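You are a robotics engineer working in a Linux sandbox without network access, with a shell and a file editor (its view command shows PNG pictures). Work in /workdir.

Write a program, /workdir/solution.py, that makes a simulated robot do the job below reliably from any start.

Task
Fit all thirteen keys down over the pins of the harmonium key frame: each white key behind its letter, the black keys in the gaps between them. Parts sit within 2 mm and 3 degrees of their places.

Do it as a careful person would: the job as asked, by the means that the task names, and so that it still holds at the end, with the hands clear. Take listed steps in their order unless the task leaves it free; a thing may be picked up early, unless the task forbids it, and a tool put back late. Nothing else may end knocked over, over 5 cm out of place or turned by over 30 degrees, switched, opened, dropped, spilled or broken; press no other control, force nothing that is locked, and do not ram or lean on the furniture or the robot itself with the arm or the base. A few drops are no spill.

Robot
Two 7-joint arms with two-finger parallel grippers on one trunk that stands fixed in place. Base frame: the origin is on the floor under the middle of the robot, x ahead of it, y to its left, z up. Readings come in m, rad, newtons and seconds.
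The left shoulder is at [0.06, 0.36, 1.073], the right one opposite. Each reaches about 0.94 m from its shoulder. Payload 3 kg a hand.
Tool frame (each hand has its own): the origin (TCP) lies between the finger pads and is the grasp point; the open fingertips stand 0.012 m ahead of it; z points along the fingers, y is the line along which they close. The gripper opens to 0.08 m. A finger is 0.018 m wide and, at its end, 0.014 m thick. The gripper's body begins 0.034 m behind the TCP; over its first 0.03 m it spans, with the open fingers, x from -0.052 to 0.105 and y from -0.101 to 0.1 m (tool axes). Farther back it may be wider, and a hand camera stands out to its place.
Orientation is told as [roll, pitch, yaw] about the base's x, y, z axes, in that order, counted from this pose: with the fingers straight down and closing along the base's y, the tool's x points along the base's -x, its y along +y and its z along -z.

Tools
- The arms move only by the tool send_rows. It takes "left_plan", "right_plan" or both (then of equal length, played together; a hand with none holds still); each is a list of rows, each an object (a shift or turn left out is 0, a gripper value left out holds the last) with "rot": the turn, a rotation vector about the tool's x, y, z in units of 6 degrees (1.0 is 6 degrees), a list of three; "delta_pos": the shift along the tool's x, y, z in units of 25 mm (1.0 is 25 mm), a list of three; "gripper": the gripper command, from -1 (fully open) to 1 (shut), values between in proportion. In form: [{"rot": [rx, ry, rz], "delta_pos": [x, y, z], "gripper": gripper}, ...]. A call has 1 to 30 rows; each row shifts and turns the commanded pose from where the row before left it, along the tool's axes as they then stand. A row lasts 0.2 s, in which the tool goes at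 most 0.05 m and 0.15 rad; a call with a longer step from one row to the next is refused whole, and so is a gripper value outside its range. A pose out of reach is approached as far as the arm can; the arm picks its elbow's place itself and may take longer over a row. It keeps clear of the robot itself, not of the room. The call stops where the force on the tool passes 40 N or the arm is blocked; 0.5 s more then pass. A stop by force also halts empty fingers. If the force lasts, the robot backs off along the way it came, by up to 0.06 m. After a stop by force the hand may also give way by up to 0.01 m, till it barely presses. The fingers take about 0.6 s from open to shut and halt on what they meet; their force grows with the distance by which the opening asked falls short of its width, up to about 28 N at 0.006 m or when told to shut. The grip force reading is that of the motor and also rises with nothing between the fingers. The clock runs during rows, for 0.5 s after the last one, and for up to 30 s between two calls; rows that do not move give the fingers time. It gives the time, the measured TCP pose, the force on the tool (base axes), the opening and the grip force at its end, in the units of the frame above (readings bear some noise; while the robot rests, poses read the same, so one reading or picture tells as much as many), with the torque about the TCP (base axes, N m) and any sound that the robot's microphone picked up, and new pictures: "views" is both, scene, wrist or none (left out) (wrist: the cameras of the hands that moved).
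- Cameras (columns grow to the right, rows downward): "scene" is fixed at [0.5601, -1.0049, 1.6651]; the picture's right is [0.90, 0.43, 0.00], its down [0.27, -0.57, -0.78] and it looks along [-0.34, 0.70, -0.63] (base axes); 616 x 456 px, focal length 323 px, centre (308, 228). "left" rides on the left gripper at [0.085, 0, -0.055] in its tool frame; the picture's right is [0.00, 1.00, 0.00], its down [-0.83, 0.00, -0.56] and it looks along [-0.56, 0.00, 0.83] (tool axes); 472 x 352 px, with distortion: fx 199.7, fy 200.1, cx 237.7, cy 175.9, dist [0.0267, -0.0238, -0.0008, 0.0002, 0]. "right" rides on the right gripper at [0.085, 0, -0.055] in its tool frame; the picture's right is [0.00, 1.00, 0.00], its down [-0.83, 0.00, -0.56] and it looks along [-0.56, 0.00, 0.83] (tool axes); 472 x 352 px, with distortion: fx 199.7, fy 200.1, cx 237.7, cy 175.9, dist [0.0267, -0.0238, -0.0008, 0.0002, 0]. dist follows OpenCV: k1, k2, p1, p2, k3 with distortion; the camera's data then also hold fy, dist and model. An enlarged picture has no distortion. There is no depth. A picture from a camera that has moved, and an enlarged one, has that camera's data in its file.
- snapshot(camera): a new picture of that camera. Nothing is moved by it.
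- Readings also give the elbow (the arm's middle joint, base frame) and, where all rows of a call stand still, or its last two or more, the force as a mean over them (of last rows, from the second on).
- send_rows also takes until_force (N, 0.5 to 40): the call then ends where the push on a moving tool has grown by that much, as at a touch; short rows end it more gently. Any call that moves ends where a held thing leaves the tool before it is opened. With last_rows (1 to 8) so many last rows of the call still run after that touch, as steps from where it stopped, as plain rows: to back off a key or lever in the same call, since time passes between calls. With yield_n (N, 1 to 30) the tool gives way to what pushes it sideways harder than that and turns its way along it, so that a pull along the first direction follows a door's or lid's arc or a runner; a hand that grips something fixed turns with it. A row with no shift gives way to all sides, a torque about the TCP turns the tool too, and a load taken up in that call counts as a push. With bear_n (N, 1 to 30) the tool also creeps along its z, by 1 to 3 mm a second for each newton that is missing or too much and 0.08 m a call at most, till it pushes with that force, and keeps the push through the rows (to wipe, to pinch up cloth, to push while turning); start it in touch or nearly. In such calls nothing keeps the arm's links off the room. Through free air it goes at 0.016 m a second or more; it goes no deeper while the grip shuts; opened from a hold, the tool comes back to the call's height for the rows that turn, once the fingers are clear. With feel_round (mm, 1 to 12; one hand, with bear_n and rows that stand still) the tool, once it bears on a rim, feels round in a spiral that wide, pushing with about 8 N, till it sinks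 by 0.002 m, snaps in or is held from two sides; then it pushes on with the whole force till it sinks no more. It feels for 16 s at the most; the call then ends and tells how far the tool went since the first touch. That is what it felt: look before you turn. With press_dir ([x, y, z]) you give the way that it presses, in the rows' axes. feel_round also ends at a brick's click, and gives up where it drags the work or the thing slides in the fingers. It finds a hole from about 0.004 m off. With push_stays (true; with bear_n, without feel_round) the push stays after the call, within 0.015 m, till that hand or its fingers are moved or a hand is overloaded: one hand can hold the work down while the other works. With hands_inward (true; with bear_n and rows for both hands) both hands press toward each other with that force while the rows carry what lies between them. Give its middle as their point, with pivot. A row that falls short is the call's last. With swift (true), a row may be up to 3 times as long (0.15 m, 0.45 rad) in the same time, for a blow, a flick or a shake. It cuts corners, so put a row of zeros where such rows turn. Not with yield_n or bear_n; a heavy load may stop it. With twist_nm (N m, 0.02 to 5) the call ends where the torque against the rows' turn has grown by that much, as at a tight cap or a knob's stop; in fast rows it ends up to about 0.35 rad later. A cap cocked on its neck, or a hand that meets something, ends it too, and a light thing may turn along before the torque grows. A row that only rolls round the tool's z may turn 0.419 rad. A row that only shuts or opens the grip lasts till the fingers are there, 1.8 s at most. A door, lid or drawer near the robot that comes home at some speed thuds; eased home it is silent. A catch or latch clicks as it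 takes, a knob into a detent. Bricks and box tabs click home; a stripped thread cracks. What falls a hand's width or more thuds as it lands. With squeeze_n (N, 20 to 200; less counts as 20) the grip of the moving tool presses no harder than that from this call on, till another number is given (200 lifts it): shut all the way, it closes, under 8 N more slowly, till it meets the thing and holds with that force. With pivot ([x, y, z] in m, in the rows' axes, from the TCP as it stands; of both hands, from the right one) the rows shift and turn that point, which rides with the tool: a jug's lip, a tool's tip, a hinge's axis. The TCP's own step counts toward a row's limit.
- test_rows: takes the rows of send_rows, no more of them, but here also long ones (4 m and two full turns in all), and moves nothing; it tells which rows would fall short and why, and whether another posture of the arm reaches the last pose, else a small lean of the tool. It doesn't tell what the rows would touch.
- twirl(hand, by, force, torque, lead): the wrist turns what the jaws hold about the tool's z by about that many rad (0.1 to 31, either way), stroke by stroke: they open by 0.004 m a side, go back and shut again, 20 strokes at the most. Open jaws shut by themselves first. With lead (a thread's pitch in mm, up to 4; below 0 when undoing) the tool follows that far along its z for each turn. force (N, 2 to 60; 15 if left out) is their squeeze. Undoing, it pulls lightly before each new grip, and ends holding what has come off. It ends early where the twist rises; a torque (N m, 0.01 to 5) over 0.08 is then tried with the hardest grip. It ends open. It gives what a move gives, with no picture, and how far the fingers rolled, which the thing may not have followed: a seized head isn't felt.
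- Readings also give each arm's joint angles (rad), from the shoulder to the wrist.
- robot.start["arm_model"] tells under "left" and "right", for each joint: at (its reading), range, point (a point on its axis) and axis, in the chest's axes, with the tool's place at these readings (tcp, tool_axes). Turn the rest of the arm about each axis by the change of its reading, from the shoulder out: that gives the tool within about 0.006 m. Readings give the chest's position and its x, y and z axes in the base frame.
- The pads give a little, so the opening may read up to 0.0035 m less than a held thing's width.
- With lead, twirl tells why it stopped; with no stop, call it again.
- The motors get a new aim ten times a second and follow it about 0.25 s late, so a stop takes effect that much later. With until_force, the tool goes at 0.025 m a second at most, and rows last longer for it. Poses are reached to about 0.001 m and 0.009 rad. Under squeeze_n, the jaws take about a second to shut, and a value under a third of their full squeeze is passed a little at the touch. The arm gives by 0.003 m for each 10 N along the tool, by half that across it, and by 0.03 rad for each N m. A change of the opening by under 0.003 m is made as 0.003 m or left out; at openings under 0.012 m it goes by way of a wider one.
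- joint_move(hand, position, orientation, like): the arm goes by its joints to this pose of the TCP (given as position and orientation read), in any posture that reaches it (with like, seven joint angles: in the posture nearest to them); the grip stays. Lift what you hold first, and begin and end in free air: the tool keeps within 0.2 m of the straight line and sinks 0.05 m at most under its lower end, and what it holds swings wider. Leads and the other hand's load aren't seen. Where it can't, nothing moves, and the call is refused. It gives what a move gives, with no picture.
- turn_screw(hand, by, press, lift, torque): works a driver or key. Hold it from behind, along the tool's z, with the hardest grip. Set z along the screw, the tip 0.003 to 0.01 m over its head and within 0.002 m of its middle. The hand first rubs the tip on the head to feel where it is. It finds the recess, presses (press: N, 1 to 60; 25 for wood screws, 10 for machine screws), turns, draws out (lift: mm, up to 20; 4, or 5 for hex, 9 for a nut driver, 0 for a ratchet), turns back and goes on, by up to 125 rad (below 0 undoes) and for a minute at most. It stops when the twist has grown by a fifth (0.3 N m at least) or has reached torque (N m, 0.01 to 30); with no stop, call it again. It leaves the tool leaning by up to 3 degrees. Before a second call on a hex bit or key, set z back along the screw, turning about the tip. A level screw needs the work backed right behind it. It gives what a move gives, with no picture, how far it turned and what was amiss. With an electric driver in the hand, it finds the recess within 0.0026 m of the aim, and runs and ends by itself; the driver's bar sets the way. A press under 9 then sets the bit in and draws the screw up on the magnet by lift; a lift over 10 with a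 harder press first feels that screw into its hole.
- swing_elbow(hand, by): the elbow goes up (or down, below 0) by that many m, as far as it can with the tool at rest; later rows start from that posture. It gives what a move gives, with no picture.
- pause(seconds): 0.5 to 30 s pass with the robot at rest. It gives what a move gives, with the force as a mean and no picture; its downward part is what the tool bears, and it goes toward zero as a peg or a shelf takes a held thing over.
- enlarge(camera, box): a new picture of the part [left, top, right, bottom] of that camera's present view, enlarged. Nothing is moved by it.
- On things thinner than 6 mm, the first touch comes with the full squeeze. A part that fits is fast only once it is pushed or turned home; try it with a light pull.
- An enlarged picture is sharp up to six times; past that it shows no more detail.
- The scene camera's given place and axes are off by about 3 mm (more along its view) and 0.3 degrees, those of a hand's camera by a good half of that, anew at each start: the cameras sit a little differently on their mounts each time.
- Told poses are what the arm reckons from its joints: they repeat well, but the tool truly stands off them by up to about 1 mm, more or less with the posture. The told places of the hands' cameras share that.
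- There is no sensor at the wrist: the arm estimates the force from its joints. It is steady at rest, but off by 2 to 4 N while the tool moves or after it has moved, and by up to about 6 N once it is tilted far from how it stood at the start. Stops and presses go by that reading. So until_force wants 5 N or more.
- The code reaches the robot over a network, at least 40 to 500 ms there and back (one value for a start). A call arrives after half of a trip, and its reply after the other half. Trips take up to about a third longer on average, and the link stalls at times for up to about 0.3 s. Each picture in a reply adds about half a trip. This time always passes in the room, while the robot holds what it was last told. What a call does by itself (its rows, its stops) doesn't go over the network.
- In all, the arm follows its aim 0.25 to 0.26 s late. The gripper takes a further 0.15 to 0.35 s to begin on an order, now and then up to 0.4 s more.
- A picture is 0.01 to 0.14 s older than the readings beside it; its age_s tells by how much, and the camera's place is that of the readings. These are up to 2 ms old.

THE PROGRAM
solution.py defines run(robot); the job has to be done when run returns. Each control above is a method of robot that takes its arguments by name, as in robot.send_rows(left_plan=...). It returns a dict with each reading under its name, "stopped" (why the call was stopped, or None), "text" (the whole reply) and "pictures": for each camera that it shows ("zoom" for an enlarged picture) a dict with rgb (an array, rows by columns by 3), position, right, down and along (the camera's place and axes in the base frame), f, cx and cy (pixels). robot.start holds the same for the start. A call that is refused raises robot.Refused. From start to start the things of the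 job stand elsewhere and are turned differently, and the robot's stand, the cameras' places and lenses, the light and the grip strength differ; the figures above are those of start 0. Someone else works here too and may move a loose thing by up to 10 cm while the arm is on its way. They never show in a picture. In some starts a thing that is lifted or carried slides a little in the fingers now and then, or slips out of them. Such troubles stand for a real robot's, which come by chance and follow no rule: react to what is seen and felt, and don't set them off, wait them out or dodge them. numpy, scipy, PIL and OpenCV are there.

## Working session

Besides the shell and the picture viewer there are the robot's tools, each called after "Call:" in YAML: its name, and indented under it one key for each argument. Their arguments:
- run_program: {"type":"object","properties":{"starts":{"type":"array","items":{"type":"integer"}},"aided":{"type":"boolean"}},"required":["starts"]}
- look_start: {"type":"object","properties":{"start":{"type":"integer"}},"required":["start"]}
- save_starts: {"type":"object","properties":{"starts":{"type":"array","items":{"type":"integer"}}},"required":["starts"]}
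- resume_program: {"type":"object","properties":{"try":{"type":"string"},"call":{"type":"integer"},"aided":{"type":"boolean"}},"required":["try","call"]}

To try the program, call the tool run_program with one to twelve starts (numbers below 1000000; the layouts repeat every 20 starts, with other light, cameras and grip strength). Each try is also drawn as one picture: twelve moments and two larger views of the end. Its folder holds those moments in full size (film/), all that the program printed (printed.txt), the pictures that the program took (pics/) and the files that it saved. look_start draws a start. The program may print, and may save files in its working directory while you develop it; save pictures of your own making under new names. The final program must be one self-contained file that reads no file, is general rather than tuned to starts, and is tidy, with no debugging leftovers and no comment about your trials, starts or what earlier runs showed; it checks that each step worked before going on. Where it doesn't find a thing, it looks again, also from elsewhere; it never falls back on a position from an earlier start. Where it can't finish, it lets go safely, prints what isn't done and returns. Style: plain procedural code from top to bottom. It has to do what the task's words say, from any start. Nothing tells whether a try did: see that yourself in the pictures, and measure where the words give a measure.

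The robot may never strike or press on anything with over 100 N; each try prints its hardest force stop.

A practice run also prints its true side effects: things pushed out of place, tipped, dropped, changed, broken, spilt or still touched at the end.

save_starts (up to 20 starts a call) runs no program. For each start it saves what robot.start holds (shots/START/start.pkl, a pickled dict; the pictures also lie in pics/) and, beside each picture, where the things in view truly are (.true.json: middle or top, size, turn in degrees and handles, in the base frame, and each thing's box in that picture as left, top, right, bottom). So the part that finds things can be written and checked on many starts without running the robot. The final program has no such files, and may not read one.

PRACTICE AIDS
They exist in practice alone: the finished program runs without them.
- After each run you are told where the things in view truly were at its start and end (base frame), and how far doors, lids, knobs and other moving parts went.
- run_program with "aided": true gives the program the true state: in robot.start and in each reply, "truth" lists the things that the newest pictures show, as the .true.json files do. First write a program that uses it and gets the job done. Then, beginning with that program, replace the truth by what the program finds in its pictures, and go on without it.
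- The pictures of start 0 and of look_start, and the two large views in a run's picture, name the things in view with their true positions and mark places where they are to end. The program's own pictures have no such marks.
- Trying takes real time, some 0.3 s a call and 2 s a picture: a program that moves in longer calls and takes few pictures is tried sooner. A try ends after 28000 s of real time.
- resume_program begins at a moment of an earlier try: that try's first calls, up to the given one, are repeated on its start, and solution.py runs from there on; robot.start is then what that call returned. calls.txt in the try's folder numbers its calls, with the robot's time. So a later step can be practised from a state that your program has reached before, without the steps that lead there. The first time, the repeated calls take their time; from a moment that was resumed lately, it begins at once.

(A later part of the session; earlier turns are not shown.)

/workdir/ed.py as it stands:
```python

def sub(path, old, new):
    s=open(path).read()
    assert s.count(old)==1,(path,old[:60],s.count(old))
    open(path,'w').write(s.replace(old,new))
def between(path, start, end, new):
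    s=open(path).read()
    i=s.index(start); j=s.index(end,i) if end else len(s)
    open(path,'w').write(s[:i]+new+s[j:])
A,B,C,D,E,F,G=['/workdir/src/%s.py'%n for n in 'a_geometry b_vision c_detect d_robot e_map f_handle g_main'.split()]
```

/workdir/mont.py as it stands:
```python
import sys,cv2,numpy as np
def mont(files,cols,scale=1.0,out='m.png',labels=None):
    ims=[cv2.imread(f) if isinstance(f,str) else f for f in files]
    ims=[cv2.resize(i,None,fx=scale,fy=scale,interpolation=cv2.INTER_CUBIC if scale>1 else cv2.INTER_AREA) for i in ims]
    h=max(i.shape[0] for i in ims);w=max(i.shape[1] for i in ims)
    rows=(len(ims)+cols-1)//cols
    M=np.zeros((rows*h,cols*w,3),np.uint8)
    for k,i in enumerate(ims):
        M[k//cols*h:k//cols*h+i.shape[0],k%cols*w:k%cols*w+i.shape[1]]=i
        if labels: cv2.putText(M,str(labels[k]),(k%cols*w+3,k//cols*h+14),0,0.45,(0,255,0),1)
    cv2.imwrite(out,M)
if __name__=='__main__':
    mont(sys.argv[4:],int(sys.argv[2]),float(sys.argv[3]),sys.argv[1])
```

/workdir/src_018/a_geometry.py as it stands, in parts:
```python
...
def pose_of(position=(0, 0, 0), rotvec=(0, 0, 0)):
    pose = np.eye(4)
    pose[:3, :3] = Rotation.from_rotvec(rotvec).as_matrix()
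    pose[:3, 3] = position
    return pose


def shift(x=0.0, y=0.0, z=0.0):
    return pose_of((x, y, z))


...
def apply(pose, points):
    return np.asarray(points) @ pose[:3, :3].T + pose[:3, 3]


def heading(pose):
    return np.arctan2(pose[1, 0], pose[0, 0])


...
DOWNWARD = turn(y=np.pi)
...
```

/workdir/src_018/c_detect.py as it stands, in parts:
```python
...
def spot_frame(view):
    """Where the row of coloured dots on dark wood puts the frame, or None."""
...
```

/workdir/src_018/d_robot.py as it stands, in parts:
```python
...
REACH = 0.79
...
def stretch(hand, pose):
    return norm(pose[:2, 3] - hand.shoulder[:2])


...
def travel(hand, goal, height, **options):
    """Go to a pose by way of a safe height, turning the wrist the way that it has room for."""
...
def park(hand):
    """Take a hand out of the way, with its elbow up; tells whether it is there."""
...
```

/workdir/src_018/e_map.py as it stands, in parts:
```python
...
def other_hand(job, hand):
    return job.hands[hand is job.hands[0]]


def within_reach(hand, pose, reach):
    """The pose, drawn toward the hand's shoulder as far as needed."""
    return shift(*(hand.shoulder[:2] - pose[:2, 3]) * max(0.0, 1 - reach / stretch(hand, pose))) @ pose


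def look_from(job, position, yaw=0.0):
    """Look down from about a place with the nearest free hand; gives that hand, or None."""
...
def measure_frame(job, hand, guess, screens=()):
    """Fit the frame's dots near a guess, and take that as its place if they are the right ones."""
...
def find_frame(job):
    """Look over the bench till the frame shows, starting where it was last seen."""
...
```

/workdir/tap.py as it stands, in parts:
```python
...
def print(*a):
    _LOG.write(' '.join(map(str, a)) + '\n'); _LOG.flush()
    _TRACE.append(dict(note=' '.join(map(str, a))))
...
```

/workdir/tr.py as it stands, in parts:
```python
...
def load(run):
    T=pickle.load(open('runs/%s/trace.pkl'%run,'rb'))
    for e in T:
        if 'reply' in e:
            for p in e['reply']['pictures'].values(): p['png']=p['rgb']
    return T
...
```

```bash
cd /workdir && grep -n "" runs/019_start108/log.txt | sed -n 1,75p | cut -c1-170
```

```text
1:  pads right [ 1.31  0.3  -0.12] 0.96
2:  pads left [0.77 1.39 1.03] 0.95
3:    frame left [ 0.5 -0.4  0.6 -0.9  0.4  1.5] 0.99 0.02
4:  spotted B [ 0.631 -0.364  0.811] -1 roll 0 pitch 0 fails 0
5:  spotted D [ 0.636 -0.444  0.811] -3 roll 0 pitch 0 fails 0
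6:  spotted black [ 0.673 -0.4    0.816] 2 roll 0 pitch 0 fails 0
7:  spotted A [ 0.629 -0.207  0.811] -2 roll 0 pitch 0 fails 0
8:  spotted low C [ 0.58  -0.313  0.81 ] 1 roll 0 pitch 0 fails 0
9:  spotted black [ 0.605 -0.265  0.815] 2 roll 0 pitch 0 fails 0
10:  spotted G [0.612 0.102 0.811] 1 roll 0 pitch 0 fails 0
11:  spotted black [0.624 0.139 0.816] 0 roll 0 pitch 0 fails 0
12:  spotted high C [0.663 0.196 0.81 ] 1 roll 0 pitch 0 fails 0
13:  spotted E [0.597 0.295 0.81 ] 4 roll 0 pitch 0 fails 0
14:  spotted black [0.648 0.235 0.816] -3 roll 0 pitch 0 fails 0
15:  spotted F [0.697 0.422 0.81 ] -13 roll 0 pitch 0 fails 0
16:  spotted black [0.657 0.343 0.816] -5 roll 0 pitch 0 fails 0
17:STEP low C low C right None q 0 t 41.9
18:    confirm low C [ 0.6  1.   1.  -0.1  5.1 -0.9] 1.0 0.7
19:    plan x 82 gap 5.1 margin 8
20:    held  [-0.4 -0.1  0.2  0.  -1.8  0. ] [0.93, 0.93] 0.0124
21:    held  [ 0.3  0.  -0.2 -0.   0.7  0. ] [0.88, 0.88] 0.0124
22:    held sharp [ 0.2 -0.4  0.3  0.1  0.7  0.2] [0.97, 0.97] 0.0124
23:    frame right [ 1.3 -0.5  1.1 -0.6  0.   2.3] 1.0 0.03
24:    held  [-0.5  0.2 -0.  -0.  -0.8  0. ] [0.96, 0.96] 0.0124
25:    at [-0.6  -0.53 30.3  -0.6  -0.35 29.87] True
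26:    held  [-0.5  0.2 -0.  -0.  -0.8  0. ] [0.98, 0.98] 0.0124
27:    at [-0.67 -0.4  17.11 -0.67 -0.2  16.72] True
28:    held  [-0.5  0.2 -0.  -0.  -1.3  0. ] [0.99, 0.99] 0.0124
29:    at [0.28 0.   9.08 0.27 0.18 9.76] True
30:    frame right [-0.1 -0.4 -0.2 -1.1  0.  -0.1] 0.99 0.02
31:    frame right [0.  0.5 0.3 0.4 0.1 0. ] 1.0 0.04
32:    seated low C [ 0.2 -0.3 -1.8  0.2 -0.3 -2.6] 0.99
33:STEP D D right None q 0 t 101.6
34:    confirm D [1.3 0.6 0.3 0.1 7.5 0.8] 0.99 -0.1
35:    plan x 82 gap 3.4 margin 8
36:    held  [-1.  -0.2  0.4  0.  -4.4 -0. ] [0.9, 0.96] 0.0139
37:    held  [-0.4 -0.   0.4  0.  -2.7 -0. ] [0.87, 0.87] 0.0139
38:FORCED FRAME
39:    held sharp [-0.   0.2  0.8 -0.   7.6 -0.6] [0.97, 0.89] 0.0139
40:    frame right [ -3.7  -2.   -0.4  -1.    0.  -57.7] 0.89 0.21
41:      short left stopped in row 16 (left hand): the force on the tool passed its limit  [-6.6 20.5 -2.3 40.  -1.7 16. ] [-1.1, 3.3, -0.8]
42:      short left None [  4.3   2.5 -12.  -16.    2.   -5. ] [2.6, -0.6, -1.7]
43:      short right None [ -5.7 -11.5  -7.6 -49.   -0.5  39.4] [0.4, -0.8, -0.6]
44:    held  [ -0.1  -0.1   0.9   0.  -19.9   0. ] [0.9, 0.92] 0.0136
45:    check B [ 1.4  0.5 -0.9 -7.6  1.8  0.6] 0.94
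46:    check black [ 0.3  0.2  0.5 -3.   0.9 -1.8] 0.96
47:    check A [ 0.3  0.6 -0.7  9.1  0.3  1.1] 0.96
48:    check black [-0.5 -0.1  1.2 -2.9  0.5 -0.3] 0.98
49:    fallen D 0.95
50:  spotted D [ 0.642 -0.317  0.81 ] 0 roll 0 pitch -1 fails 1
51:STEP D D right None q 0 t 231.8
52:    confirm D [ 0.5  0.1  0.1 -0.  -2.4 -0.5] 1.0 -0.6
53:    plan x 82 gap 9.6 margin 8
54:    held  [ 0.4 -0.1 -0.8  0.   1.3 -0. ] [0.84, 0.83] 0.0139
55:    held  [-0.  -0.1  0.2  0.  -1.7 -0. ] [0.82, 0.82] 0.0139
56:    held sharp [-0.6  0.1  0.3  0.1 -2.4 -3.2] [0.91, 0.91] 0.0139
57:    frame right [ -3.5  -1.8  -0.1  -0.1   0.  -57.7] 0.88 0.21
58:      short left stopped in row 16 (right hand): the force on the tool passed its limit [-5.7 22.5 -0.2 49.   1.4 18. ] [1.2, 4.5, -1.3]
59:      short left None [  3.8   1.1 -11.3 -16.   -2.   -5. ] [2.1, -1.2, -0.7]
60:      short right None [ -4.4  -8.   -8.  -54.   -3.9  38.7] [1.3, -1.4, -1.0]
61:    held  [-0.2  0.1  0.5 -0.  -2.1  0. ] [0.83, 0.83] 0.0139
62:    check B [ 0.  -0.2 -0.2 -8.8  0.   0.4] 0.94
63:    check black [-0.   0.1  0.2 -2.8  0.9 -0.5] 0.94
64:    check A [0.1 0.1 0.  5.8 0.4 0. ] 0.97
65:    check black [ 0.1  0.  -0.   0.3 -0.7 -0.6] 0.97
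66:    fallen D 0.96
67:  spotted D [ 0.642 -0.313  0.81 ] 0 roll 0 pitch 0 fails 2
68:STEP high C high C left None q 0 t 366.8
69:    confirm high C [ 0.6  0.1 -0.8  0.1 -1.  -2.5] 1.0 -2.0
70:    plan x 110 gap 3.4 margin 4
71:    held  [ 0.1 -0.  -0.5  0.  -0.6  0. ] [0.99, 0.99] 0.022
72:    held  [-0.   0.   0.1 -0.  -0.4  0. ] [0.99, 0.99] 0.022
73:FORCED DROP
74:  SLIPPED OUT [ 0.615 -0.002  0.93 ]
75:    check G [ 0.1  0.3 -0.9  9.   1.3 -0.5] 0.96
```

View /workdir/runs/019_start108/film.png

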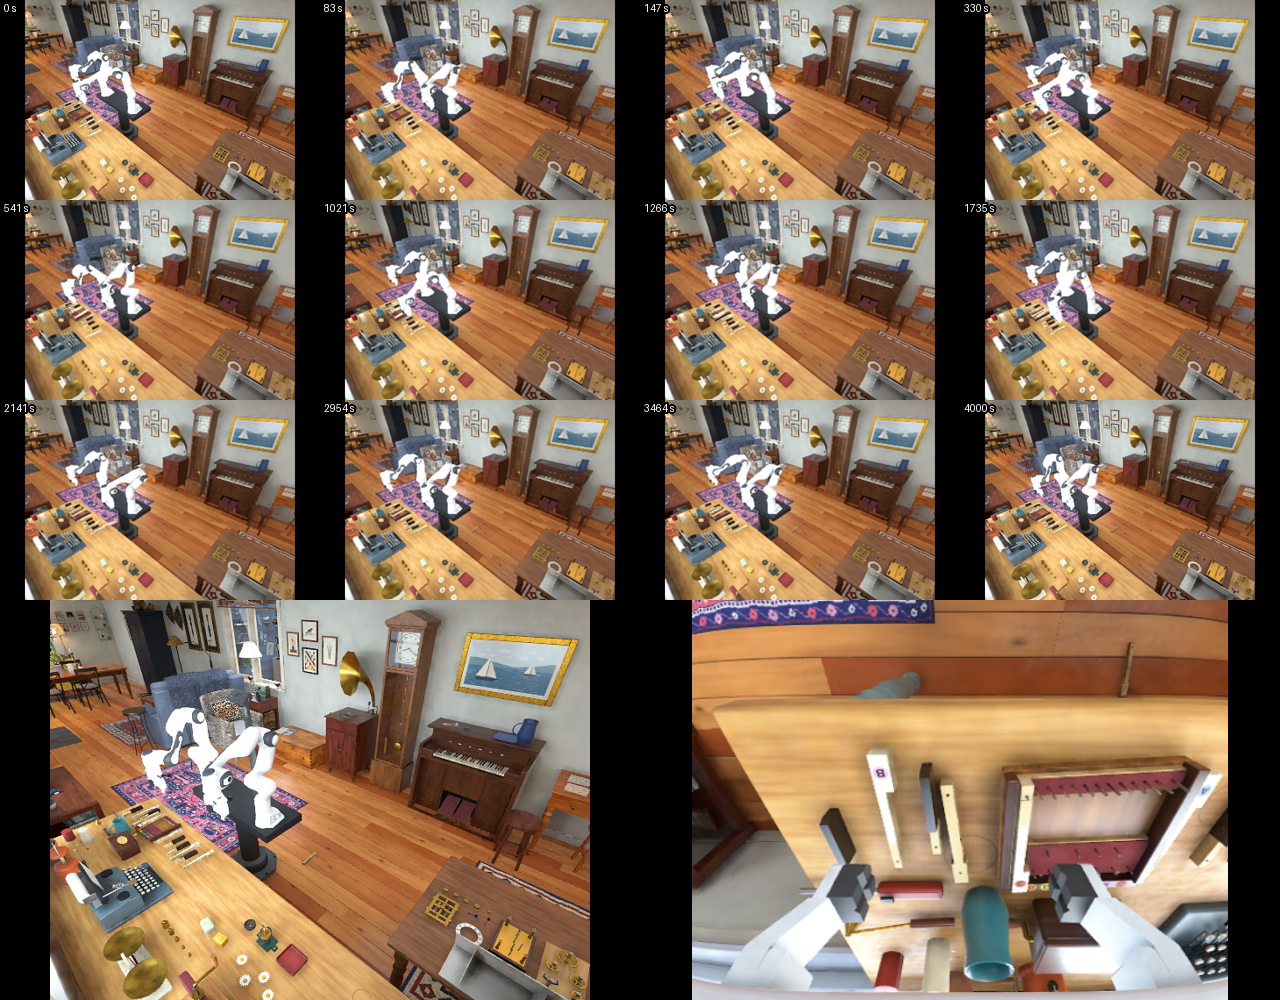

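```bash
cd /workdir && python3 - <<'E'
from tr import *
T=load('019_start108')
i0=[i for i,e in enumerate(T) if 'FORCED FRAME' in e.get('note','')][0]
for i in range(i0-1,i0+22):
    e=T[i]
    if 'note' in e: print(i,e['note'][:170])
    else:
        r=e['reply']; kw=e['kw']
        print(i,e['call'],[ (k,len(v)) for k,v in kw.items() if 'plan' in k],r.get('time'),'L',r.get('left_position'),r.get('left_orientation'),'R',r.get('right_position'),r.get('right_orientation'),r.get('left_elbow'),r.get('right_elbow'))
        if r.get('stopped'): print('     ',r['text'][:500])
E
```

```text
80     held  [-0.4 -0.   0.4  0.  -2.7 -0. ] [0.87, 0.87] 0.0139
81 FORCED FRAME
82 send_rows [('right_plan', 30)] 127.6 L [0.4505, 0.4501, 1.0724] [0.0, 0.0, 0.0] R [0.6593, -0.1466, 0.973] [-0.002, 0.009, -3.026] [-0.0079, 0.377, 1.392] [0.2469, -0.3248, 1.338]
83 send_rows [('right_plan', 5)] 129.3 L [0.4506, 0.45, 1.0724] [0.0, 0.0, 0.0] R [0.6594, -0.1466, 0.8984] [-0.002, 0.01, -3.018] [-0.0079, 0.377, 1.392] [0.2742, -0.3181, 1.3159]
84 enlarge [] None L None None R None None None None
85 enlarge [] None L None None R None None None None
86     held sharp [-0.   0.2  0.8 -0.   7.6 -0.6] [0.97, 0.89] 0.0139
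87 enlarge [] None L None None R None None None None
88     frame right [ -3.7  -2.   -0.4  -1.    0.  -57.7] 0.89 0.21
89 send_rows [('right_plan', 30)] 137.6 L [0.4505, 0.4499, 1.0724] [0.0, 0.0, 0.0] R [0.4493, -0.4507, 1.0745] [-0.002, 0.002, 0.003] [-0.0079, 0.377, 1.392] [-0.0001, -0.334, 1.393]
90 send_rows [('right_plan', 2)] 138.7 L [0.4505, 0.45, 1.0724] [0.0, 0.0, 0.0] R [0.4495, -0.4506, 1.0744] [-0.002, 0.002, 0.003] [-0.0079, 0.377, 1.392] [0.0002, -0.3351, 1.3929]
91 send_rows [('left_plan', 23)] 144.1 L [0.7021, -0.0652, 1.0725] [0.0, 0.0, 0.0] R [0.4496, -0.4505, 1.0744] [-0.002, 0.002, 0.003] [0.3109, 0.2041, 1.213] [0.0002, -0.3351, 1.3929]
92 send_rows [('left_plan', 10)] 147.1 L [0.5798, 0.0001, 1.0733] [0.0, 0.0, 0.0] R [0.4495, -0.4507, 1.0744] [-0.002, 0.002, 0.003] [0.1982, 0.2798, 1.3582] [0.0002, -0.3351, 1.3929]
93 send_rows [('left_plan', 11)] 150.2 L [0.5801, -0.1493, 1.0728] [0.0, 0.0, 0.0] R [0.4495, -0.4505, 1.0744] [-0.002, 0.002, 0.003] [0.2509, 0.2009, 1.285] [0.0002, -0.3351, 1.3929]
94 send_rows [('left_plan', 15)] 154.1 L [0.5804, 0.15, 1.073] [0.0, 0.0, 0.0] R [0.4496, -0.4505, 1.0744] [-0.002, 0.002, 0.003] [0.1483, 0.3262, 1.386] [0.0002, -0.3351, 1.3929]
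95 send_rows [('left_plan', 18)] 158.7 L [0.5369, -0.2449, 1.0734] [0.0, 0.0, 0.0] R [0.4495, -0.4506, 1.0744] [-0.002, 0.002, 0.003] [0.253, 0.1349, 1.2109] [0.0002, -0.3351, 1.3929]
96 send_rows [('left_plan', 22)] 164.0 L [0.5801, 0.3007, 1.0733] [0.0, 0.0, 0.0] R [0.4494, -0.4507, 1.0744] [-0.002, 0.002, 0.003] [0.1189, 0.3541, 1.3941] [0.0002, -0.3351, 1.3929]
97 send_rows [('left_plan', 16)] 168.2 L [0.6801, 0.0008, 1.0728] [0.0, 0.0, 0.0] R [0.4495, -0.4507, 1.0744] [-0.002, 0.002, 0.003] [0.2709, 0.253, 1.298] [0.0002, -0.3351, 1.3929]
98 send_rows [('left_plan', 10)] 171.1 L [0.655, -0.1293, 1.073] [0.0, 0.0, 0.0] R [0.4495, -0.4506, 1.0744] [-0.002, 0.002, 0.003] [0.2929, 0.178, 1.2121] [0.0002, -0.3351, 1.3929]
99 send_rows [('left_plan', 15)] 175.0 L [0.6804, 0.1497, 1.0737] [0.0, 0.0, 0.0] R [0.4495, -0.4506, 1.0744] [-0.002, 0.002, 0.003] [0.233, 0.309, 1.3462] [0.0002, -0.3351, 1.3929]
100 send_rows [('left_plan', 17)] 179.3 L [0.5872, -0.2011, 1.0733] [0.0, 0.0, 0.0] R [0.4495, -0.4505, 1.0744] [-0.002, 0.002, 0.003] [0.2691, 0.1511, 1.2121] [0.0002, -0.3351, 1.3929]
101 send_rows [('left_plan', 21)] 184.5 L [0.68, 0.2995, 1.0736] [0.0, 0.0, 0.0] R [0.4495, -0.4506, 1.0744] [-0.002, 0.002, 0.003] [0.2099, 0.346, 1.3631] [0.0002, -0.3351, 1.3929]
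102 send_rows [('left_plan', 17)] 188.8 L [0.4798, 0.0008, 1.0737] [0.0, 0.0, 0.0] R [0.4494, -0.4507, 1.0744] [-0.002, 0.002, 0.003] [0.1271, 0.305, 1.3879] [0.0002, -0.3351, 1.3929]
```

```bash
cd /workdir && ls runs | tr '\n' ' ' && echo && for d in runs/01[0-8]_*; do [ -f $d/log.txt ] && python3 - $d <<'E'
import sys,re,numpy as np
d=sys.argv[1]; out=[]
L=open(d+'/log.txt').read().split('\n')
for i,l in enumerate(L):
    w=l.split()
    if w and w[0] in('frame','confirm') and '[' in l:
        n=np.array(re.findall(r'-?\d+\.?\d*(?:e[-+]\d+)?',l.split('[')[1].split(']')[0]),float)
        q=float(l.split(']')[1].split()[0])
        if (q<0.7 or np.abs(n[:2]).max()>7) and i>3: out.append((i,l.strip()[:90]))
print(d,len(out),out[:2])
E
done
```

```text
002_start1 003_start0 004_start0 005_start0 006_start0 007_start0 008_start1 008_start13 008_start15 008_start17 008_start20 008_start26 008_start33 008_start6 009_start100 009_start101 009_start102 009_start103 009_start104 009_start105 009_start106 009_start107 009_start108 009_start109 010_start100 011_start102 011_start103 011_start104 011_start108 011_start109 011_start17 012_start0 013_start0 014_start102 014_start103 014_start107 014_start108 014_start116 014_start119 015_start0 015_start115 015_start21 015_start44 015_start66 015_start93 016_start0 016_start21 016_start44 017_start0 018_start102 018_start103 018_start105 018_start108 018_start116 018_start119 019_start0 019_start108 019_start21 
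runs/010_start100 0 []
runs/011_start102 0 []
runs/011_start103 0 []
runs/011_start104 0 []
runs/011_start108 5 [(118, 'frame left [  8.1  -8.3  -2.4  -0.1  -0.  -61.4] 0.11 0.44'), (121, 'confirm A [-5.   3.   1.3 -0.  -0.4 27.7] -0.36 1.3')]
runs/011_start109 0 []
runs/011_start17 0 []
runs/012_start0 0 []
runs/013_start0 0 []
runs/014_start102 0 []
runs/014_start103 0 []
runs/014_start107 0 []
runs/014_start108 0 []
runs/014_start116 2 [(115, 'confirm F [ 7.8 -4.  -1.  -0.   0.4 12.6] -0.11 -0.5'), (146, 'confirm A [ 6.8 -0.2 10.7 -1.  49.4  0. ] 0.22 12.0')]
runs/014_start119 0 []
runs/015_start0 0 []
runs/015_start115 0 []
runs/015_start21 1 [(52, 'confirm black [ 3.5  2.1 -0.5  0.1  0.2 45.9] 0.26 -0.5')]
runs/015_start44 1 [(34, 'confirm black [ 8.4 -2.3 -1.4 -0.4 -0.5 26.1] 0.28 -1.8')]
runs/015_start66 1 [(63, 'confirm F [-7.   3.4 -0.5 -0.   1.  25. ] 0.66 -0.2')]
runs/015_start93 1 [(80, 'confirm high C [ 1.  -2.6 -1.7  0.1  0.4 11.9] 0.49 -1.1')]
runs/016_start0 24 [(443, 'confirm A [ 1.9  0.3  1.3 -0.1  0.4 15.5] 0.48 30.7'), (501, 'confirm A [-7.2  2.1  0.2  0.2 -8.1 40.1] -0.48 -3.3')]
runs/016_start21 0 []
runs/016_start44 0 []
runs/017_start0 0 []
runs/018_start102 0 []
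runs/018_start103 0 []
runs/018_start105 2 [(232, 'confirm black [ -4.9   6.7  -0.1  -0.1  -1.5 -14.6] -0.1 -0.4'), (282, 'confirm black [ -0.3   7.4  -0.1  -0.4   1.7 -30.1] 0.76 -1.1')]
runs/018_start108 0 []
runs/018_start116 0 []
runs/018_start119 0 []
```

```bash
cd /workdir && sed -n 105,126p runs/011_start108/log.txt | cut -c1-140; echo; sed -n 112,124p runs/014_start116/log.txt | cut -c1-140;  echo; sed -n 140,152p runs/014_start116/log.txt | cut -c1-140; for s in 21:52 44:34 66:63 93:80; do echo "-- 015 $s"; n=${s#*:}; sed -n $((n-2)),$((n+8))p runs/015_start${s%:*}/log.txt | cut -c1-140; done; echo; sed -n 228,240p runs/018_start105/log.txt | cut -c1-140
```

```text
    held  [-0.3 -0.2 -0.4  0.  -0.5 -0. ] [0.98, 0.94] 0.0121
    held  [-0.1 -0.   0.1  0.  -1.4 -0. ] [0.92, 0.92] 0.0121
      short right None [-1.140e+01  4.990e+01  4.000e-01 -2.000e+00 -2.800e+00 -7.976e+02] [0.6, 0.1, 0.6]
    held sharp [-0.3  0.1  0.  -0.   0.2 -1.6] [0.9, 0.9] 0.0121
      short right None [-2.2000e+01  1.4440e+02 -1.0010e+02 -6.0000e-01 -4.2000e+00  2.2813e+03] [1.0, -0.4, -0.9]
    held  [ 0.4 -0.1 -0.2  0.   1.8  0. ] [0.92, 0.98] 0.0121
      short right stopped in row 2 (right hand): the force on the tool changed by as muc [  0.4  -2.5 -28.7  -2.    0.2   3.3] [1.6, -1.2, 0
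      short right stopped in row 3 (right hand): the force on the tool changed by as muc [  0.5  -1.2 -29.1  -0.    0.2  -3.7] [0.8, -1.0, 0
STEP E E left left t 364.4
    confirm E [-0.1 -0.4 -0.  -0.1  1.5  1. ] 1.0 0.1
    plan x 82 gap 8.6 margin 8
    held  [ 0.  -0.1  0.   0.  -5.   0. ] [0.89, 0.89] 0.0124
    held  [ 0.1 -0.  -0.1  0.   0.3  0. ] [0.84, 0.84] 0.0124
    held sharp [-0.4  0.1  0.  -0.   0.7  0.5] [0.88, 0.88] 0.0124
    frame left [  8.1  -8.3  -2.4  -0.1  -0.  -61.4] 0.11 0.44
    held  [-0.2 -0.1  0.4  0.  -4.5 -0. ] [0.93, 0.93] 0.0124
STEP A A right right t 485.9
    confirm A [-5.   3.   1.3 -0.  -0.4 27.7] -0.36 1.3
  spotted A [ 0.629 -0.233  0.808] 4 -0.0 1.0
STEP black None right right t 509.9
    confirm black [ 0.2  0.4  1.  -1.1  0.2 -1.2] 0.94 0.1
    plan x 114 gap 4.8 margin 8

    frame left [ 0.2  0.1  0.4 -1.1 -0.1 -0.2] 1.0 0.03
    frame left [-0.2 -0.2 -0.4 -0.9 -0.1  0.2] 0.96 0.03
    seated high C [-0.1  0.5 -0.3 -0.1  0.2 -0. ] 0.99
STEP F F left None q 0 t 277.4
    confirm F [ 7.8 -4.  -1.  -0.   0.4 12.6] -0.11 -0.5
  spotted F [0.882 0.484 0.812] -89 0.0 0.79
STEP A A right None q 0 t 214.9
    confirm A [-0.1  0.1 -0.8 -0.   1.5  1. ] 0.96 -0.9
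    plan x 82 gap -2.0 margin 8
    held  [-0.3 -0.2 -0.5  0.  -1.  -0. ] [0.99, 0.99] 0.0123
    held  [ 0.1 -0.1 -0.1  0.   0.3 -0. ] [0.95, 0.95] 0.0123
      short right stopped in row 5 (right hand): the held thing left the tool; the comma [-4.9700e+01 -1.0110e+02 -7.3400e+01  5.7000e+00  1
  SLIPPED OUT [ 0.656 -0.145  0.97 ]

    at [ 0.22  0.44 17.16  0.22  0.66 16.95] True
    held  [ 0.4 -0.  -0.1 -0.   2.   0. ] [0.86, 0.86] 0.0116
    at [ 0.51  0.63 10.56  0.52  0.84 10.34] True
    frame right [ 0.3  0.1  0.3  1.8 -0.   0.1] 1.0 0.03
    frame right [-0.2 -0.2 -0.3  2.9 -0.   0. ] 0.98 0.03
    seated B [-0.1 -0.1 -0.7 -0.1  0.6 -0.7] 0.97
STEP A A right None q 1 t 405.1
    confirm A [ 6.8 -0.2 10.7 -1.  49.4  0. ] 0.22 12.0
  spotted A [0.879 0.358 0.811] 91 -1.0 0.78
Not fitted: F, A, C#, D#, F#, G#, A#
-- 015 21:52
    held  [-0.2  0.   0.3 -0.  -2.3  0. ] [0.99, 0.99] 0.0104
DROP black [0.646, 0.175, 0.944] {'name': 'black key', 'centre': [0.668, 0.206, 0.806], 'size': [0.012, 0.14, 0.032], 'yaw': 68.0, 'tilt': 9
END
    confirm black [ 3.5  2.1 -0.5  0.1  0.2 45.9] 0.26 -0.5
    confirm black [ 0.4  1.2  0.3 -0.3 -2.2 -0.5] 0.98 0.0
    plan x 102 gap 25.0 margin 8
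    held  [ 0.1 -0.2  0.   0.   1.6 -0. ] [0.99, 0.99] 0.0104
    held  [-0.1 -0.   0.3  0.  -1.8 -0. ] [0.93, 0.93] 0.0104
DROP black [0.647, -0.361, 0.951] {'name': 'black key', 'centre': [0.664, -0.367, 0.806], 'size': [0.012, 0.14, 0.032], 'yaw': 112.0, 'tilt'
END
    confirm low C [ 0.1  0.8  0.3 -0.   3.7 -0.6] 0.98 0.6
-- 015 44:34
    held  [-0.   0.   0.1 -0.  -0.7  0. ] [0.99, 0.99] 0.0123
DROP G [0.709, 0.151, 0.938] {'name': 'white g key', 'centre': [0.724, 0.166, 0.809], 'size': [0.022, 0.19, 0.02], 'yaw': -168.0, 'tilt': 90
END
    confirm black [ 8.4 -2.3 -1.4 -0.4 -0.5 26.1] 0.28 -1.8
    confirm black [ 0.9  0.3  0.6 -0.6  2.4 12.2] 0.97 0.4
    plan x 102 gap 29.7 margin 8
    held  [-0.3 -0.1  0.   0.   1.6  0. ] [0.98, 0.98] 0.0106
    held  [-0.  -0.   0.2  0.  -2.8  0. ] [1.0, 1.0] 0.0106
DROP black [0.778, 0.17, 0.937] {'name': 'black key', 'centre': [0.781, 0.126, 0.817], 'size': [0.012, 0.14, 0.032], 'yaw': 72.0, 'tilt': 15
END
    confirm A [ 0.2  0.7 -0.2  0.   4.4  0.1] 0.98 -0.3
-- 015 66:63
    held  [ 0.3 -0.  -0.3 -0.   0.6  0. ] [0.84, 0.84] 0.0106
    held  [-0.2  0.   0.4 -0.  -4.8  0. ] [0.77, 0.77] 0.0106
GONE
    confirm F [-7.   3.4 -0.5 -0.   1.  25. ] 0.66 -0.2
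    confirm A [ 1.3  1.3 -0.6  0.1  6.3  1. ] 1.0 -0.4
    plan x 82 gap 1.5 margin 4
    held  [-0.2 -0.  -0.   0.  -7.4  0. ] [0.96, 0.96] 0.0123
    held  [ 0.  -0.  -0.  -0.  -0.4  0. ] [0.91, 0.91] 0.0123
GONE
    confirm black [-0.7  2.2  1.1 -0.9  1.3 -6.8] 0.92 0.4
    plan x 102 gap 21.6 margin 8
-- 015 93:80
    held  [-0.  -0.1  0.   0.  -0.1 -0. ] [0.89, 0.89] 0.0139
DROP D [0.595, -0.447, 0.918] {'name': 'white d key', 'centre': [0.894, -1.331, 0.01], 'size': [0.022, 0.19, 0.02], 'yaw': -82.0, 'tilt': 0,
END
    confirm high C [ 1.  -2.6 -1.7  0.1  0.4 11.9] 0.49 -1.1
    confirm B [0.5 0.1 0.2 0.  1.8 1.1] 0.71 -0.5

FORCED DROP
  SLIPPED OUT [0.644 0.136 0.899]
    fallen high C 0.83
  spotted high C [0.654 0.073 0.812] 15 roll -91 pitch 0 fails 0
STEP black None left [0.649 0.151] q 0 t 921.4
    confirm black [ -4.9   6.7  -0.1  -0.1  -1.5 -14.6] -0.1 -0.4
    fallen black 0.91
  spotted black [0.807 0.079 0.807] 8 roll 91 pitch 0 fails 0
STEP high C high C right None q 3 t 908.6
    confirm high C [-0.7  0.1  0.6 -0.1 -3.3  7.2] 0.85 11.0
    plan x 90 gap 8.2 margin 8
    held  [  1.6  -0.2  -0.8   0.  -10.   -0. ] [0.77, 0.78] 0.0195
    held  [ 1.1 -0.1 -0.   0.  -1.8  0. ] [0.81, 0.8] 0.0195
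```

```bash
cd /workdir && grep -n "spotted\|STEP\|SLIP" runs/014_start116/log.txt | cut -c1-100 | head -40; python3 tr.py 014_start116 "confirm F" 4 8 | cut -c1-160
```

```text
4:  spotted B [ 0.61  -0.307  0.811] 3 1.0 0.86
5:  spotted D [ 0.621 -0.399  0.811] 3 1.0 0.85
6:  spotted black [ 0.662 -0.349  0.816] 0 1.0 0.99
7:  spotted A [ 0.646 -0.15   0.811] -178 1.0 0.92
8:  spotted low C [ 0.601 -0.243  0.811] -4 1.0 1.0
9:  spotted black [ 0.618 -0.197  0.816] -3 1.0 0.99
10:  spotted G [0.612 0.146 0.811] -8 1.0 0.98
11:  spotted black [0.692 0.192 0.816] 0 1.0 0.99
12:  spotted high C [0.588 0.245 0.811] -4 1.0 1.0
13:  spotted E [0.632 0.338 0.811] 3 1.0 0.88
14:  spotted black [0.692 0.292 0.816] 5 1.0 0.89
15:  spotted F [0.707 0.458 0.811] -1 1.0 0.94
16:  spotted black [0.583 0.423 0.816] -2 1.0 0.99
17:STEP B B right None q 0 t 34.9
22:  SLIPPED OUT [ 0.577 -0.314  0.899]
23:  spotted B [ 0.605 -0.308  0.811] 3 1.0 0.87
24:STEP B B right None q 0 t 66.4
29:  SLIPPED OUT [ 0.573 -0.315  0.9  ]
30:  spotted B [ 0.6   -0.293  0.808] -14 0.0 0.81
31:STEP E E left None q 0 t 50.4
47:STEP F F left None q 0 t 123.4
51:STEP D D right None q 0 t 92.1
67:STEP low C low C right None q 0 t 175.3
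83:STEP G G left None q 0 t 142.8
99:STEP high C high C left None q 0 t 245.1
115:STEP F F left None q 0 t 277.4
117:  spotted F [0.882 0.484 0.812] -89 0.0 0.79
118:STEP A A right None q 0 t 214.9
124:  SLIPPED OUT [ 0.656 -0.145  0.97 ]
125:  spotted A [ 0.657 -0.212  0.811] 103 -0.0 0.75
126:STEP B B right None q 3 t 328.2
146:STEP A A right None q 1 t 405.1
148:  spotted A [0.879 0.358 0.811] 91 -1.0 0.78
97     frame left [ 0.1  0.   0.1 -0.1 -0.1 -0. ] 0.96 0.03
98     seated E [-0.6 -0.4 -0.7 -0.6 -0.2 -0.4] 0.98
99 STEP F F left None q 0 t 123.4
100    t 129.2 [0.694, 0.4632, 0.8845] 0.02 []
101     confirm F [-0.   1.1  0.  -0.1  3.1  0.1] 1.0 0.1
102     plan x 82 gap 27.3 margin 8
103    t 130.6 [0.6939, 0.4646, 0.8552] 0.02 []
104    t 132.9 [0.6941, 0.464, 0.8249] 0.02 []
105    t 134.9 [0.694, 0.464, 0.825] 0.0 []
106   BAD GRIP 0.0
107    t 137.1 [0.6941, 0.4639, 0.825] 0.02 []
108    t 138.3 [0.694, 0.4645, 0.8751] 0.02 []
```

View /workdir/v/a.png

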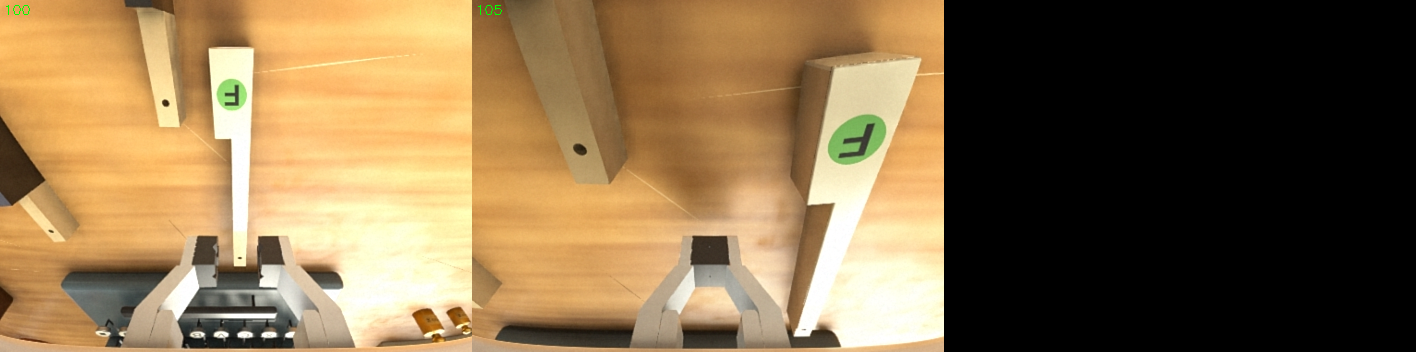

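```bash
cd /workdir && cp -r src src_019 && python3 - <<'E'
exec(open('ed.py').read())
between(E,'def look_from','def measure_frame','''def look_from(job, position, yaw=0.0):
    """Look down from about a place with the nearer hand; gives that hand, or None."""
    pose = pose_of(position, (0, 0, yaw)) @ DOWNWARD
    hand = min(job.hands, key=lambda hand: stretch(hand, pose))
    if not park(other_hand(job, hand)):
        return None
    opening = 0.08 if hand.held is None else None
    travel(hand, within_reach(hand, pose, REACH - 0.02), position[2], opening=opening, look=True)
    return hand


''')
between(E,'def find_frame','def note_key','''def find_frame(job):
    """Look over the bench till the frame shows, starting where it was last seen."""
    around = shift(0.58) if job.frame is None else job.frame
    for x, y in itertools.product((0, 0.1, -0.1), (0, -0.15, 0.15, -0.3, 0.3)):
        hand = look_from(job, (*apply(around, (x, y, 0))[:2], job.hands[0].park[2, 3]), heading(around))
        guess = spot_frame(hand.view) if hand else None
        if guess is not None and measure_frame(job, hand, guess):
            return True
    return False


''')
E
python3 tr.py 019_start0 "FORCED DROP" 0 14 | cut -c1-160; grep -n "" runs/019_start0/log.txt | sed -n 60,90p | cut -c1-130
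```

```text
162 FORCED DROP
163   SLIPPED OUT [ 0.6   -0.049  0.93 ]
164    t 203.7 [0.5996, -0.0488, 0.9907] 0.0 []
165    t 208.5 [0.4522, 0.4509, 1.0747] 0.0 []
166    t 212.7 [0.5227, -0.0548, 1.0004] 0.0798 []
168    t 215.5 [0.6239, -0.1452, 1.0002] 0.0798 []
170    t 219.6 [0.4511, -0.4507, 1.0733] 0.0798 []
171    t 224.8 [0.6234, 0.0357, 1.0005] 0.0801 []
173    t 241.5 [0.4504, 0.4506, 1.0737] 0.0801 []
174    t 245.7 [0.554, -0.0736, 1.0506] 0.0798 []
175    t 250.8 [0.4493, -0.4501, 1.0739] 0.0798 []
60:    held  [ 0.  -0.   0.3  0.  -0.9  0. ] [0.97, 0.97] 0.0123
61:    at [-0.16  0.64 29.4  -0.16  0.95 29.23] True
62:    held  [ 0.1 -0.1  0.2  0.  -0.3  0. ] [0.99, 0.99] 0.0123
63:    at [ 0.18  0.44 16.91  0.17  0.75 16.79] True
64:    held  [ 0.1 -0.   0.2 -0.  -0.3  0. ] [0.99, 0.99] 0.0123
65:    at [ 0.39  0.24 10.41  0.38  0.57 10.29] True
66:    frame left [ 0.   0.4  0.2  0.8 -0.  -0.2] 1.0 0.02
67:    frame left [-0.2  0.1 -0.3  1.4 -0.  -0.1] 0.99 0.02
68:    seated G [ 0.1  0.1 -0.8  0.1 -0.1 -0.6] 0.99
69:STEP F F left None q 0 t 175.8
70:    confirm F [ 0.6  1.  -0.4 -0.   2.9 -0.1] 1.0 -0.2
71:    plan x 82 gap 19.9 margin 8
72:    held  [-0.4 -0.   0.5 -0.  -2.7  0. ] [0.99, 0.99] 0.0115
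73:    held  [-0.1 -0.   0.1 -0.  -0.5  0. ] [0.99, 0.99] 0.0115
74:FORCED DROP
75:  SLIPPED OUT [ 0.6   -0.049  0.93 ]
76:    check low C [-0.   0.7 -0.6 -3.8  0.3  0. ] 1.0
77:    check black [-0.5  0.6  0.   0.  -3.5 -2.7] 0.99
78:    check high C [ 0.9  1.3 -1.   3.3  0.5  2. ] 1.0
79:    check black [ 0.2  0.8 -0.8 -3.9 -1.1 -0.1] 0.96
80:    check black [ 0.6  0.2  0.   0.4 -0.2  1.9] 0.95
81:    check high C [-0.4 -0.5 -0.2 -8.8 -0.7 -1.6] 1.0
82:    check E [ 0.3  0.9 -0.8  4.6  1.   0.3] 0.96
83:    check black [-0.5  0.3 -0.6 -1.6 -2.6 -4.2] 0.98
84:    check black [ 0.4  0.1  0.3  0.6  1.7 -0.4] 0.99
85:STEP high C high C left None q 0 t 343.0
86:    confirm high C [ 0.6  0.2  0.4 -0.   0.5  0.1] 1.0 -0.6
87:  DRAG [0.001 0.024 0.   ]
88:      short left stopped in row 15 (left hand): the force on the tool changed by as muc [-0.5 -0.4 -4.7 -0.  -1.   1.8] [0.5, -
89:      short left stopped in row 3 (left hand): the force on the tool changed by as much [-0.7 -0.5 -4.6 -0.  -1.   1.8] [-0.7, 
90:      short left None [ 0.3  0.1  5.9  0.  -0.   0. ] [0.6, -2.8, 0.4]
```

View /workdir/v/a.png

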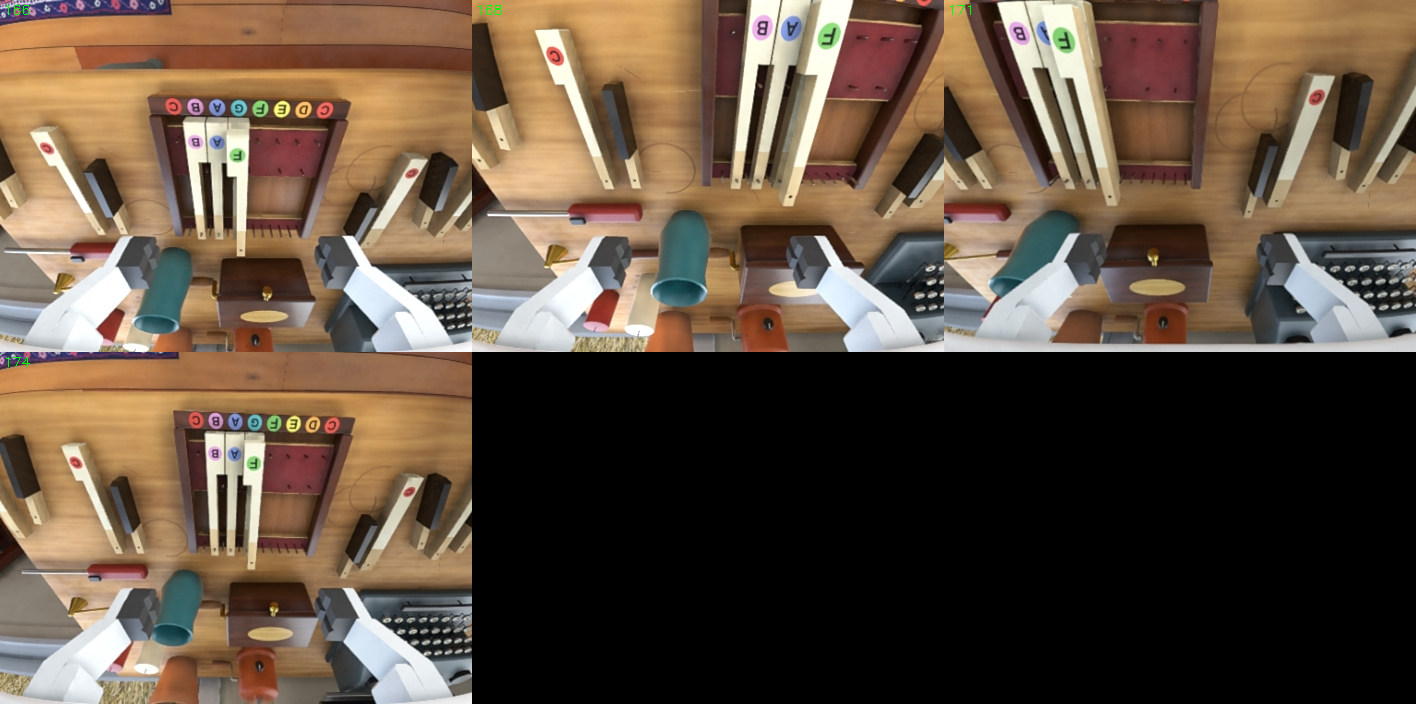

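```bash
cd /workdir && cat > t19.py <<'E'
import glob,pickle,re,numpy as np
for d in sorted(glob.glob('runs/0*')):
    try: T=pickle.load(open(d+'/trace.pkl','rb'))
    except Exception: continue
    grip={}; n=0; out=[]
    for i,e in enumerate(T):
        if e.get('call')!='send_rows': continue
        r=e['reply']; h='left' if 'left_plan' in e['kw'] else 'right'
        g=e['kw'][h+'_plan'][0].get('gripper')
        if g is not None and g>0.99 and r[h+'_width']>0.005: grip[h]=(np.array(r[h+'_position']),r['time']); n+=1
        if r['stopped'] and 'left the tool' in r['stopped'] and h in grip:
            out.append((np.round((np.array(r[h+'_position'])-grip[h][0])*1000).tolist(),round(r['time']-grip[h][1],1)))
    print(d[5:],n,out)
E
python3 t19.py
```

```text
009_start100 13 []
009_start101 11 []
009_start102 9 []
009_start103 12 []
009_start104 13 [([0.0, -0.0, 74.0], 1.3), ([0.0, 0.0, 74.0], 1.5)]
009_start105 11 []
009_start106 13 []
009_start107 12 []
009_start108 0 []
009_start109 12 []
010_start100 13 []
011_start102 60 []
011_start103 60 [([-1.0, 0.0, 75.0], 2.0)]
011_start104 18 [([0.0, 0.0, 75.0], 2.1), ([-1.0, 0.0, 75.0], 1.8), ([-1.0, -1.0, 58.0], 1.4), ([-0.0, -0.0, 64.0], 1.5)]
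011_start108 21 [([1.0, -0.0, 75.0], 2.0)]
011_start109 14 []
011_start17 13 []
012_start0 0 []
013_start0 12 []
014_start102 18 []
014_start103 16 [([-0.0, 0.0, 66.0], 1.9), ([-1.0, -0.0, 66.0], 1.9), ([-0.0, -1.0, 68.0], 1.8)]
014_start107 14 []
014_start108 14 [([0.0, -1.0, 68.0], 1.6)]
014_start116 11 [([-1.0, -0.0, 74.0], 1.6), ([-0.0, 0.0, 75.0], 1.9), ([-3.0, 3.0, 146.0], 3.9)]
014_start119 13 []
015_start0 11 []
015_start115 12 []
015_start21 11 []
015_start44 12 []
015_start66 11 []
015_start93 10 []
016_start0 22 []
016_start21 30 []
016_start44 29 [([-0.0, 0.0, 73.0], 1.6)]
017_start0 6 []
018_start102 34 []
018_start103 35 [([0.0, 0.0, 74.0], 2.1)]
018_start105 35 []
018_start108 35 []
018_start116 31 [([-0.0, -0.0, 74.0], 1.7)]
018_start119 27 [([0.0, -0.0, 74.0], 1.7)]
019_start0 23 []
019_start108 23 []
019_start21 10 []
```

```bash
cd /workdir && cat t12.py; python3 tr.py 019_start21 "FORCED DROP" 0 12 | cut -c1-160
```

```text
from dev import *
import sys,re,builtins
# draws in-hand fits whose note matches
def replay(run):
    T=load(run); start=T[0]['reply']; hands={}
    for n in ('left','right'):
        hands[n]=make_hand(SimpleNamespace(start=start),n)
    return T,hands
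def set_corr(T,hands):
    for e in T:
        n=e.get('note','')
        if 'pads' in n:
            h=hands[n.split()[1]]; d=np.array(re.findall(r'-?\d+\.\d*',n.split('[')[1].split(']')[0]),float)*MM
            h.correction=inv(h.mount)@inv(shift(*d))@h.mount
def at(T,hands,i):
    while not any(c in ('left','right') for c in T[i].get('reply',{}).get('pictures',{})): i-=1
    r=T[i]['reply']; n=[c for c in r['pictures'] if c in hands][0]; h=hands[n]; pic(r['pictures'][n])
    if n+'_width' in r: h.reply=r
    take_view(h,r); return h
if __name__=='__main__':
    T,hands=replay(sys.argv[1]); set_corr(T,hands); ims=[]
    for i,e in enumerate(T):
        n=e.get('note','')
        if n.startswith('STEP'): kind=re.match(r'STEP (low C|high C|\w+)',n).group(1)
        if 'plan x' in n: x=int(n.split()[2])*MM
        if n.strip().startswith('held') and 'sharp' not in n and max(map(float,n.split('[')[2].split(']')[0].split(',')))<float(sys.argv[2]):
            h=at(T,hands,i); key=SimpleNamespace(kind=kind,pose=np.eye(4)); h.held=inv(grasp_at(key,x)[0])
            pose,q=fit([h.view],partial(key_edges,kind),h.tool@h.held,h.tool,(0.002,1e-4,.001,1e-4,.02,1e-4),reaches=(1.5,1,.7,.6))
            print(i,kind,n,round(q,2)); ims.append(draw(h.view,partial(key_edges,kind),pose,sc=2.5)[:,390:790])
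    mont(ims[:4],4,1,'v/a.png')
164 FORCED DROP
165   SLIPPED OUT [0.592 0.038 0.929]
166    t 217.8 [0.5922, 0.0378, 0.9897] 0.0 []
167    t 220.3 [0.516, 0.035, 1.0002] 0.0798 []
169    t 225.1 [0.4508, 0.449, 1.0731] 0.0798 []
170    t 229.6 [0.6148, -0.0549, 0.9996] 0.08 []
172    t 234.3 [0.4497, -0.4504, 1.0722] 0.08 []
173    t 238.4 [0.6155, 0.1235, 1.0001] 0.0798 []
175    t 255.9 [0.4509, 0.4495, 1.074] 0.0798 []
```

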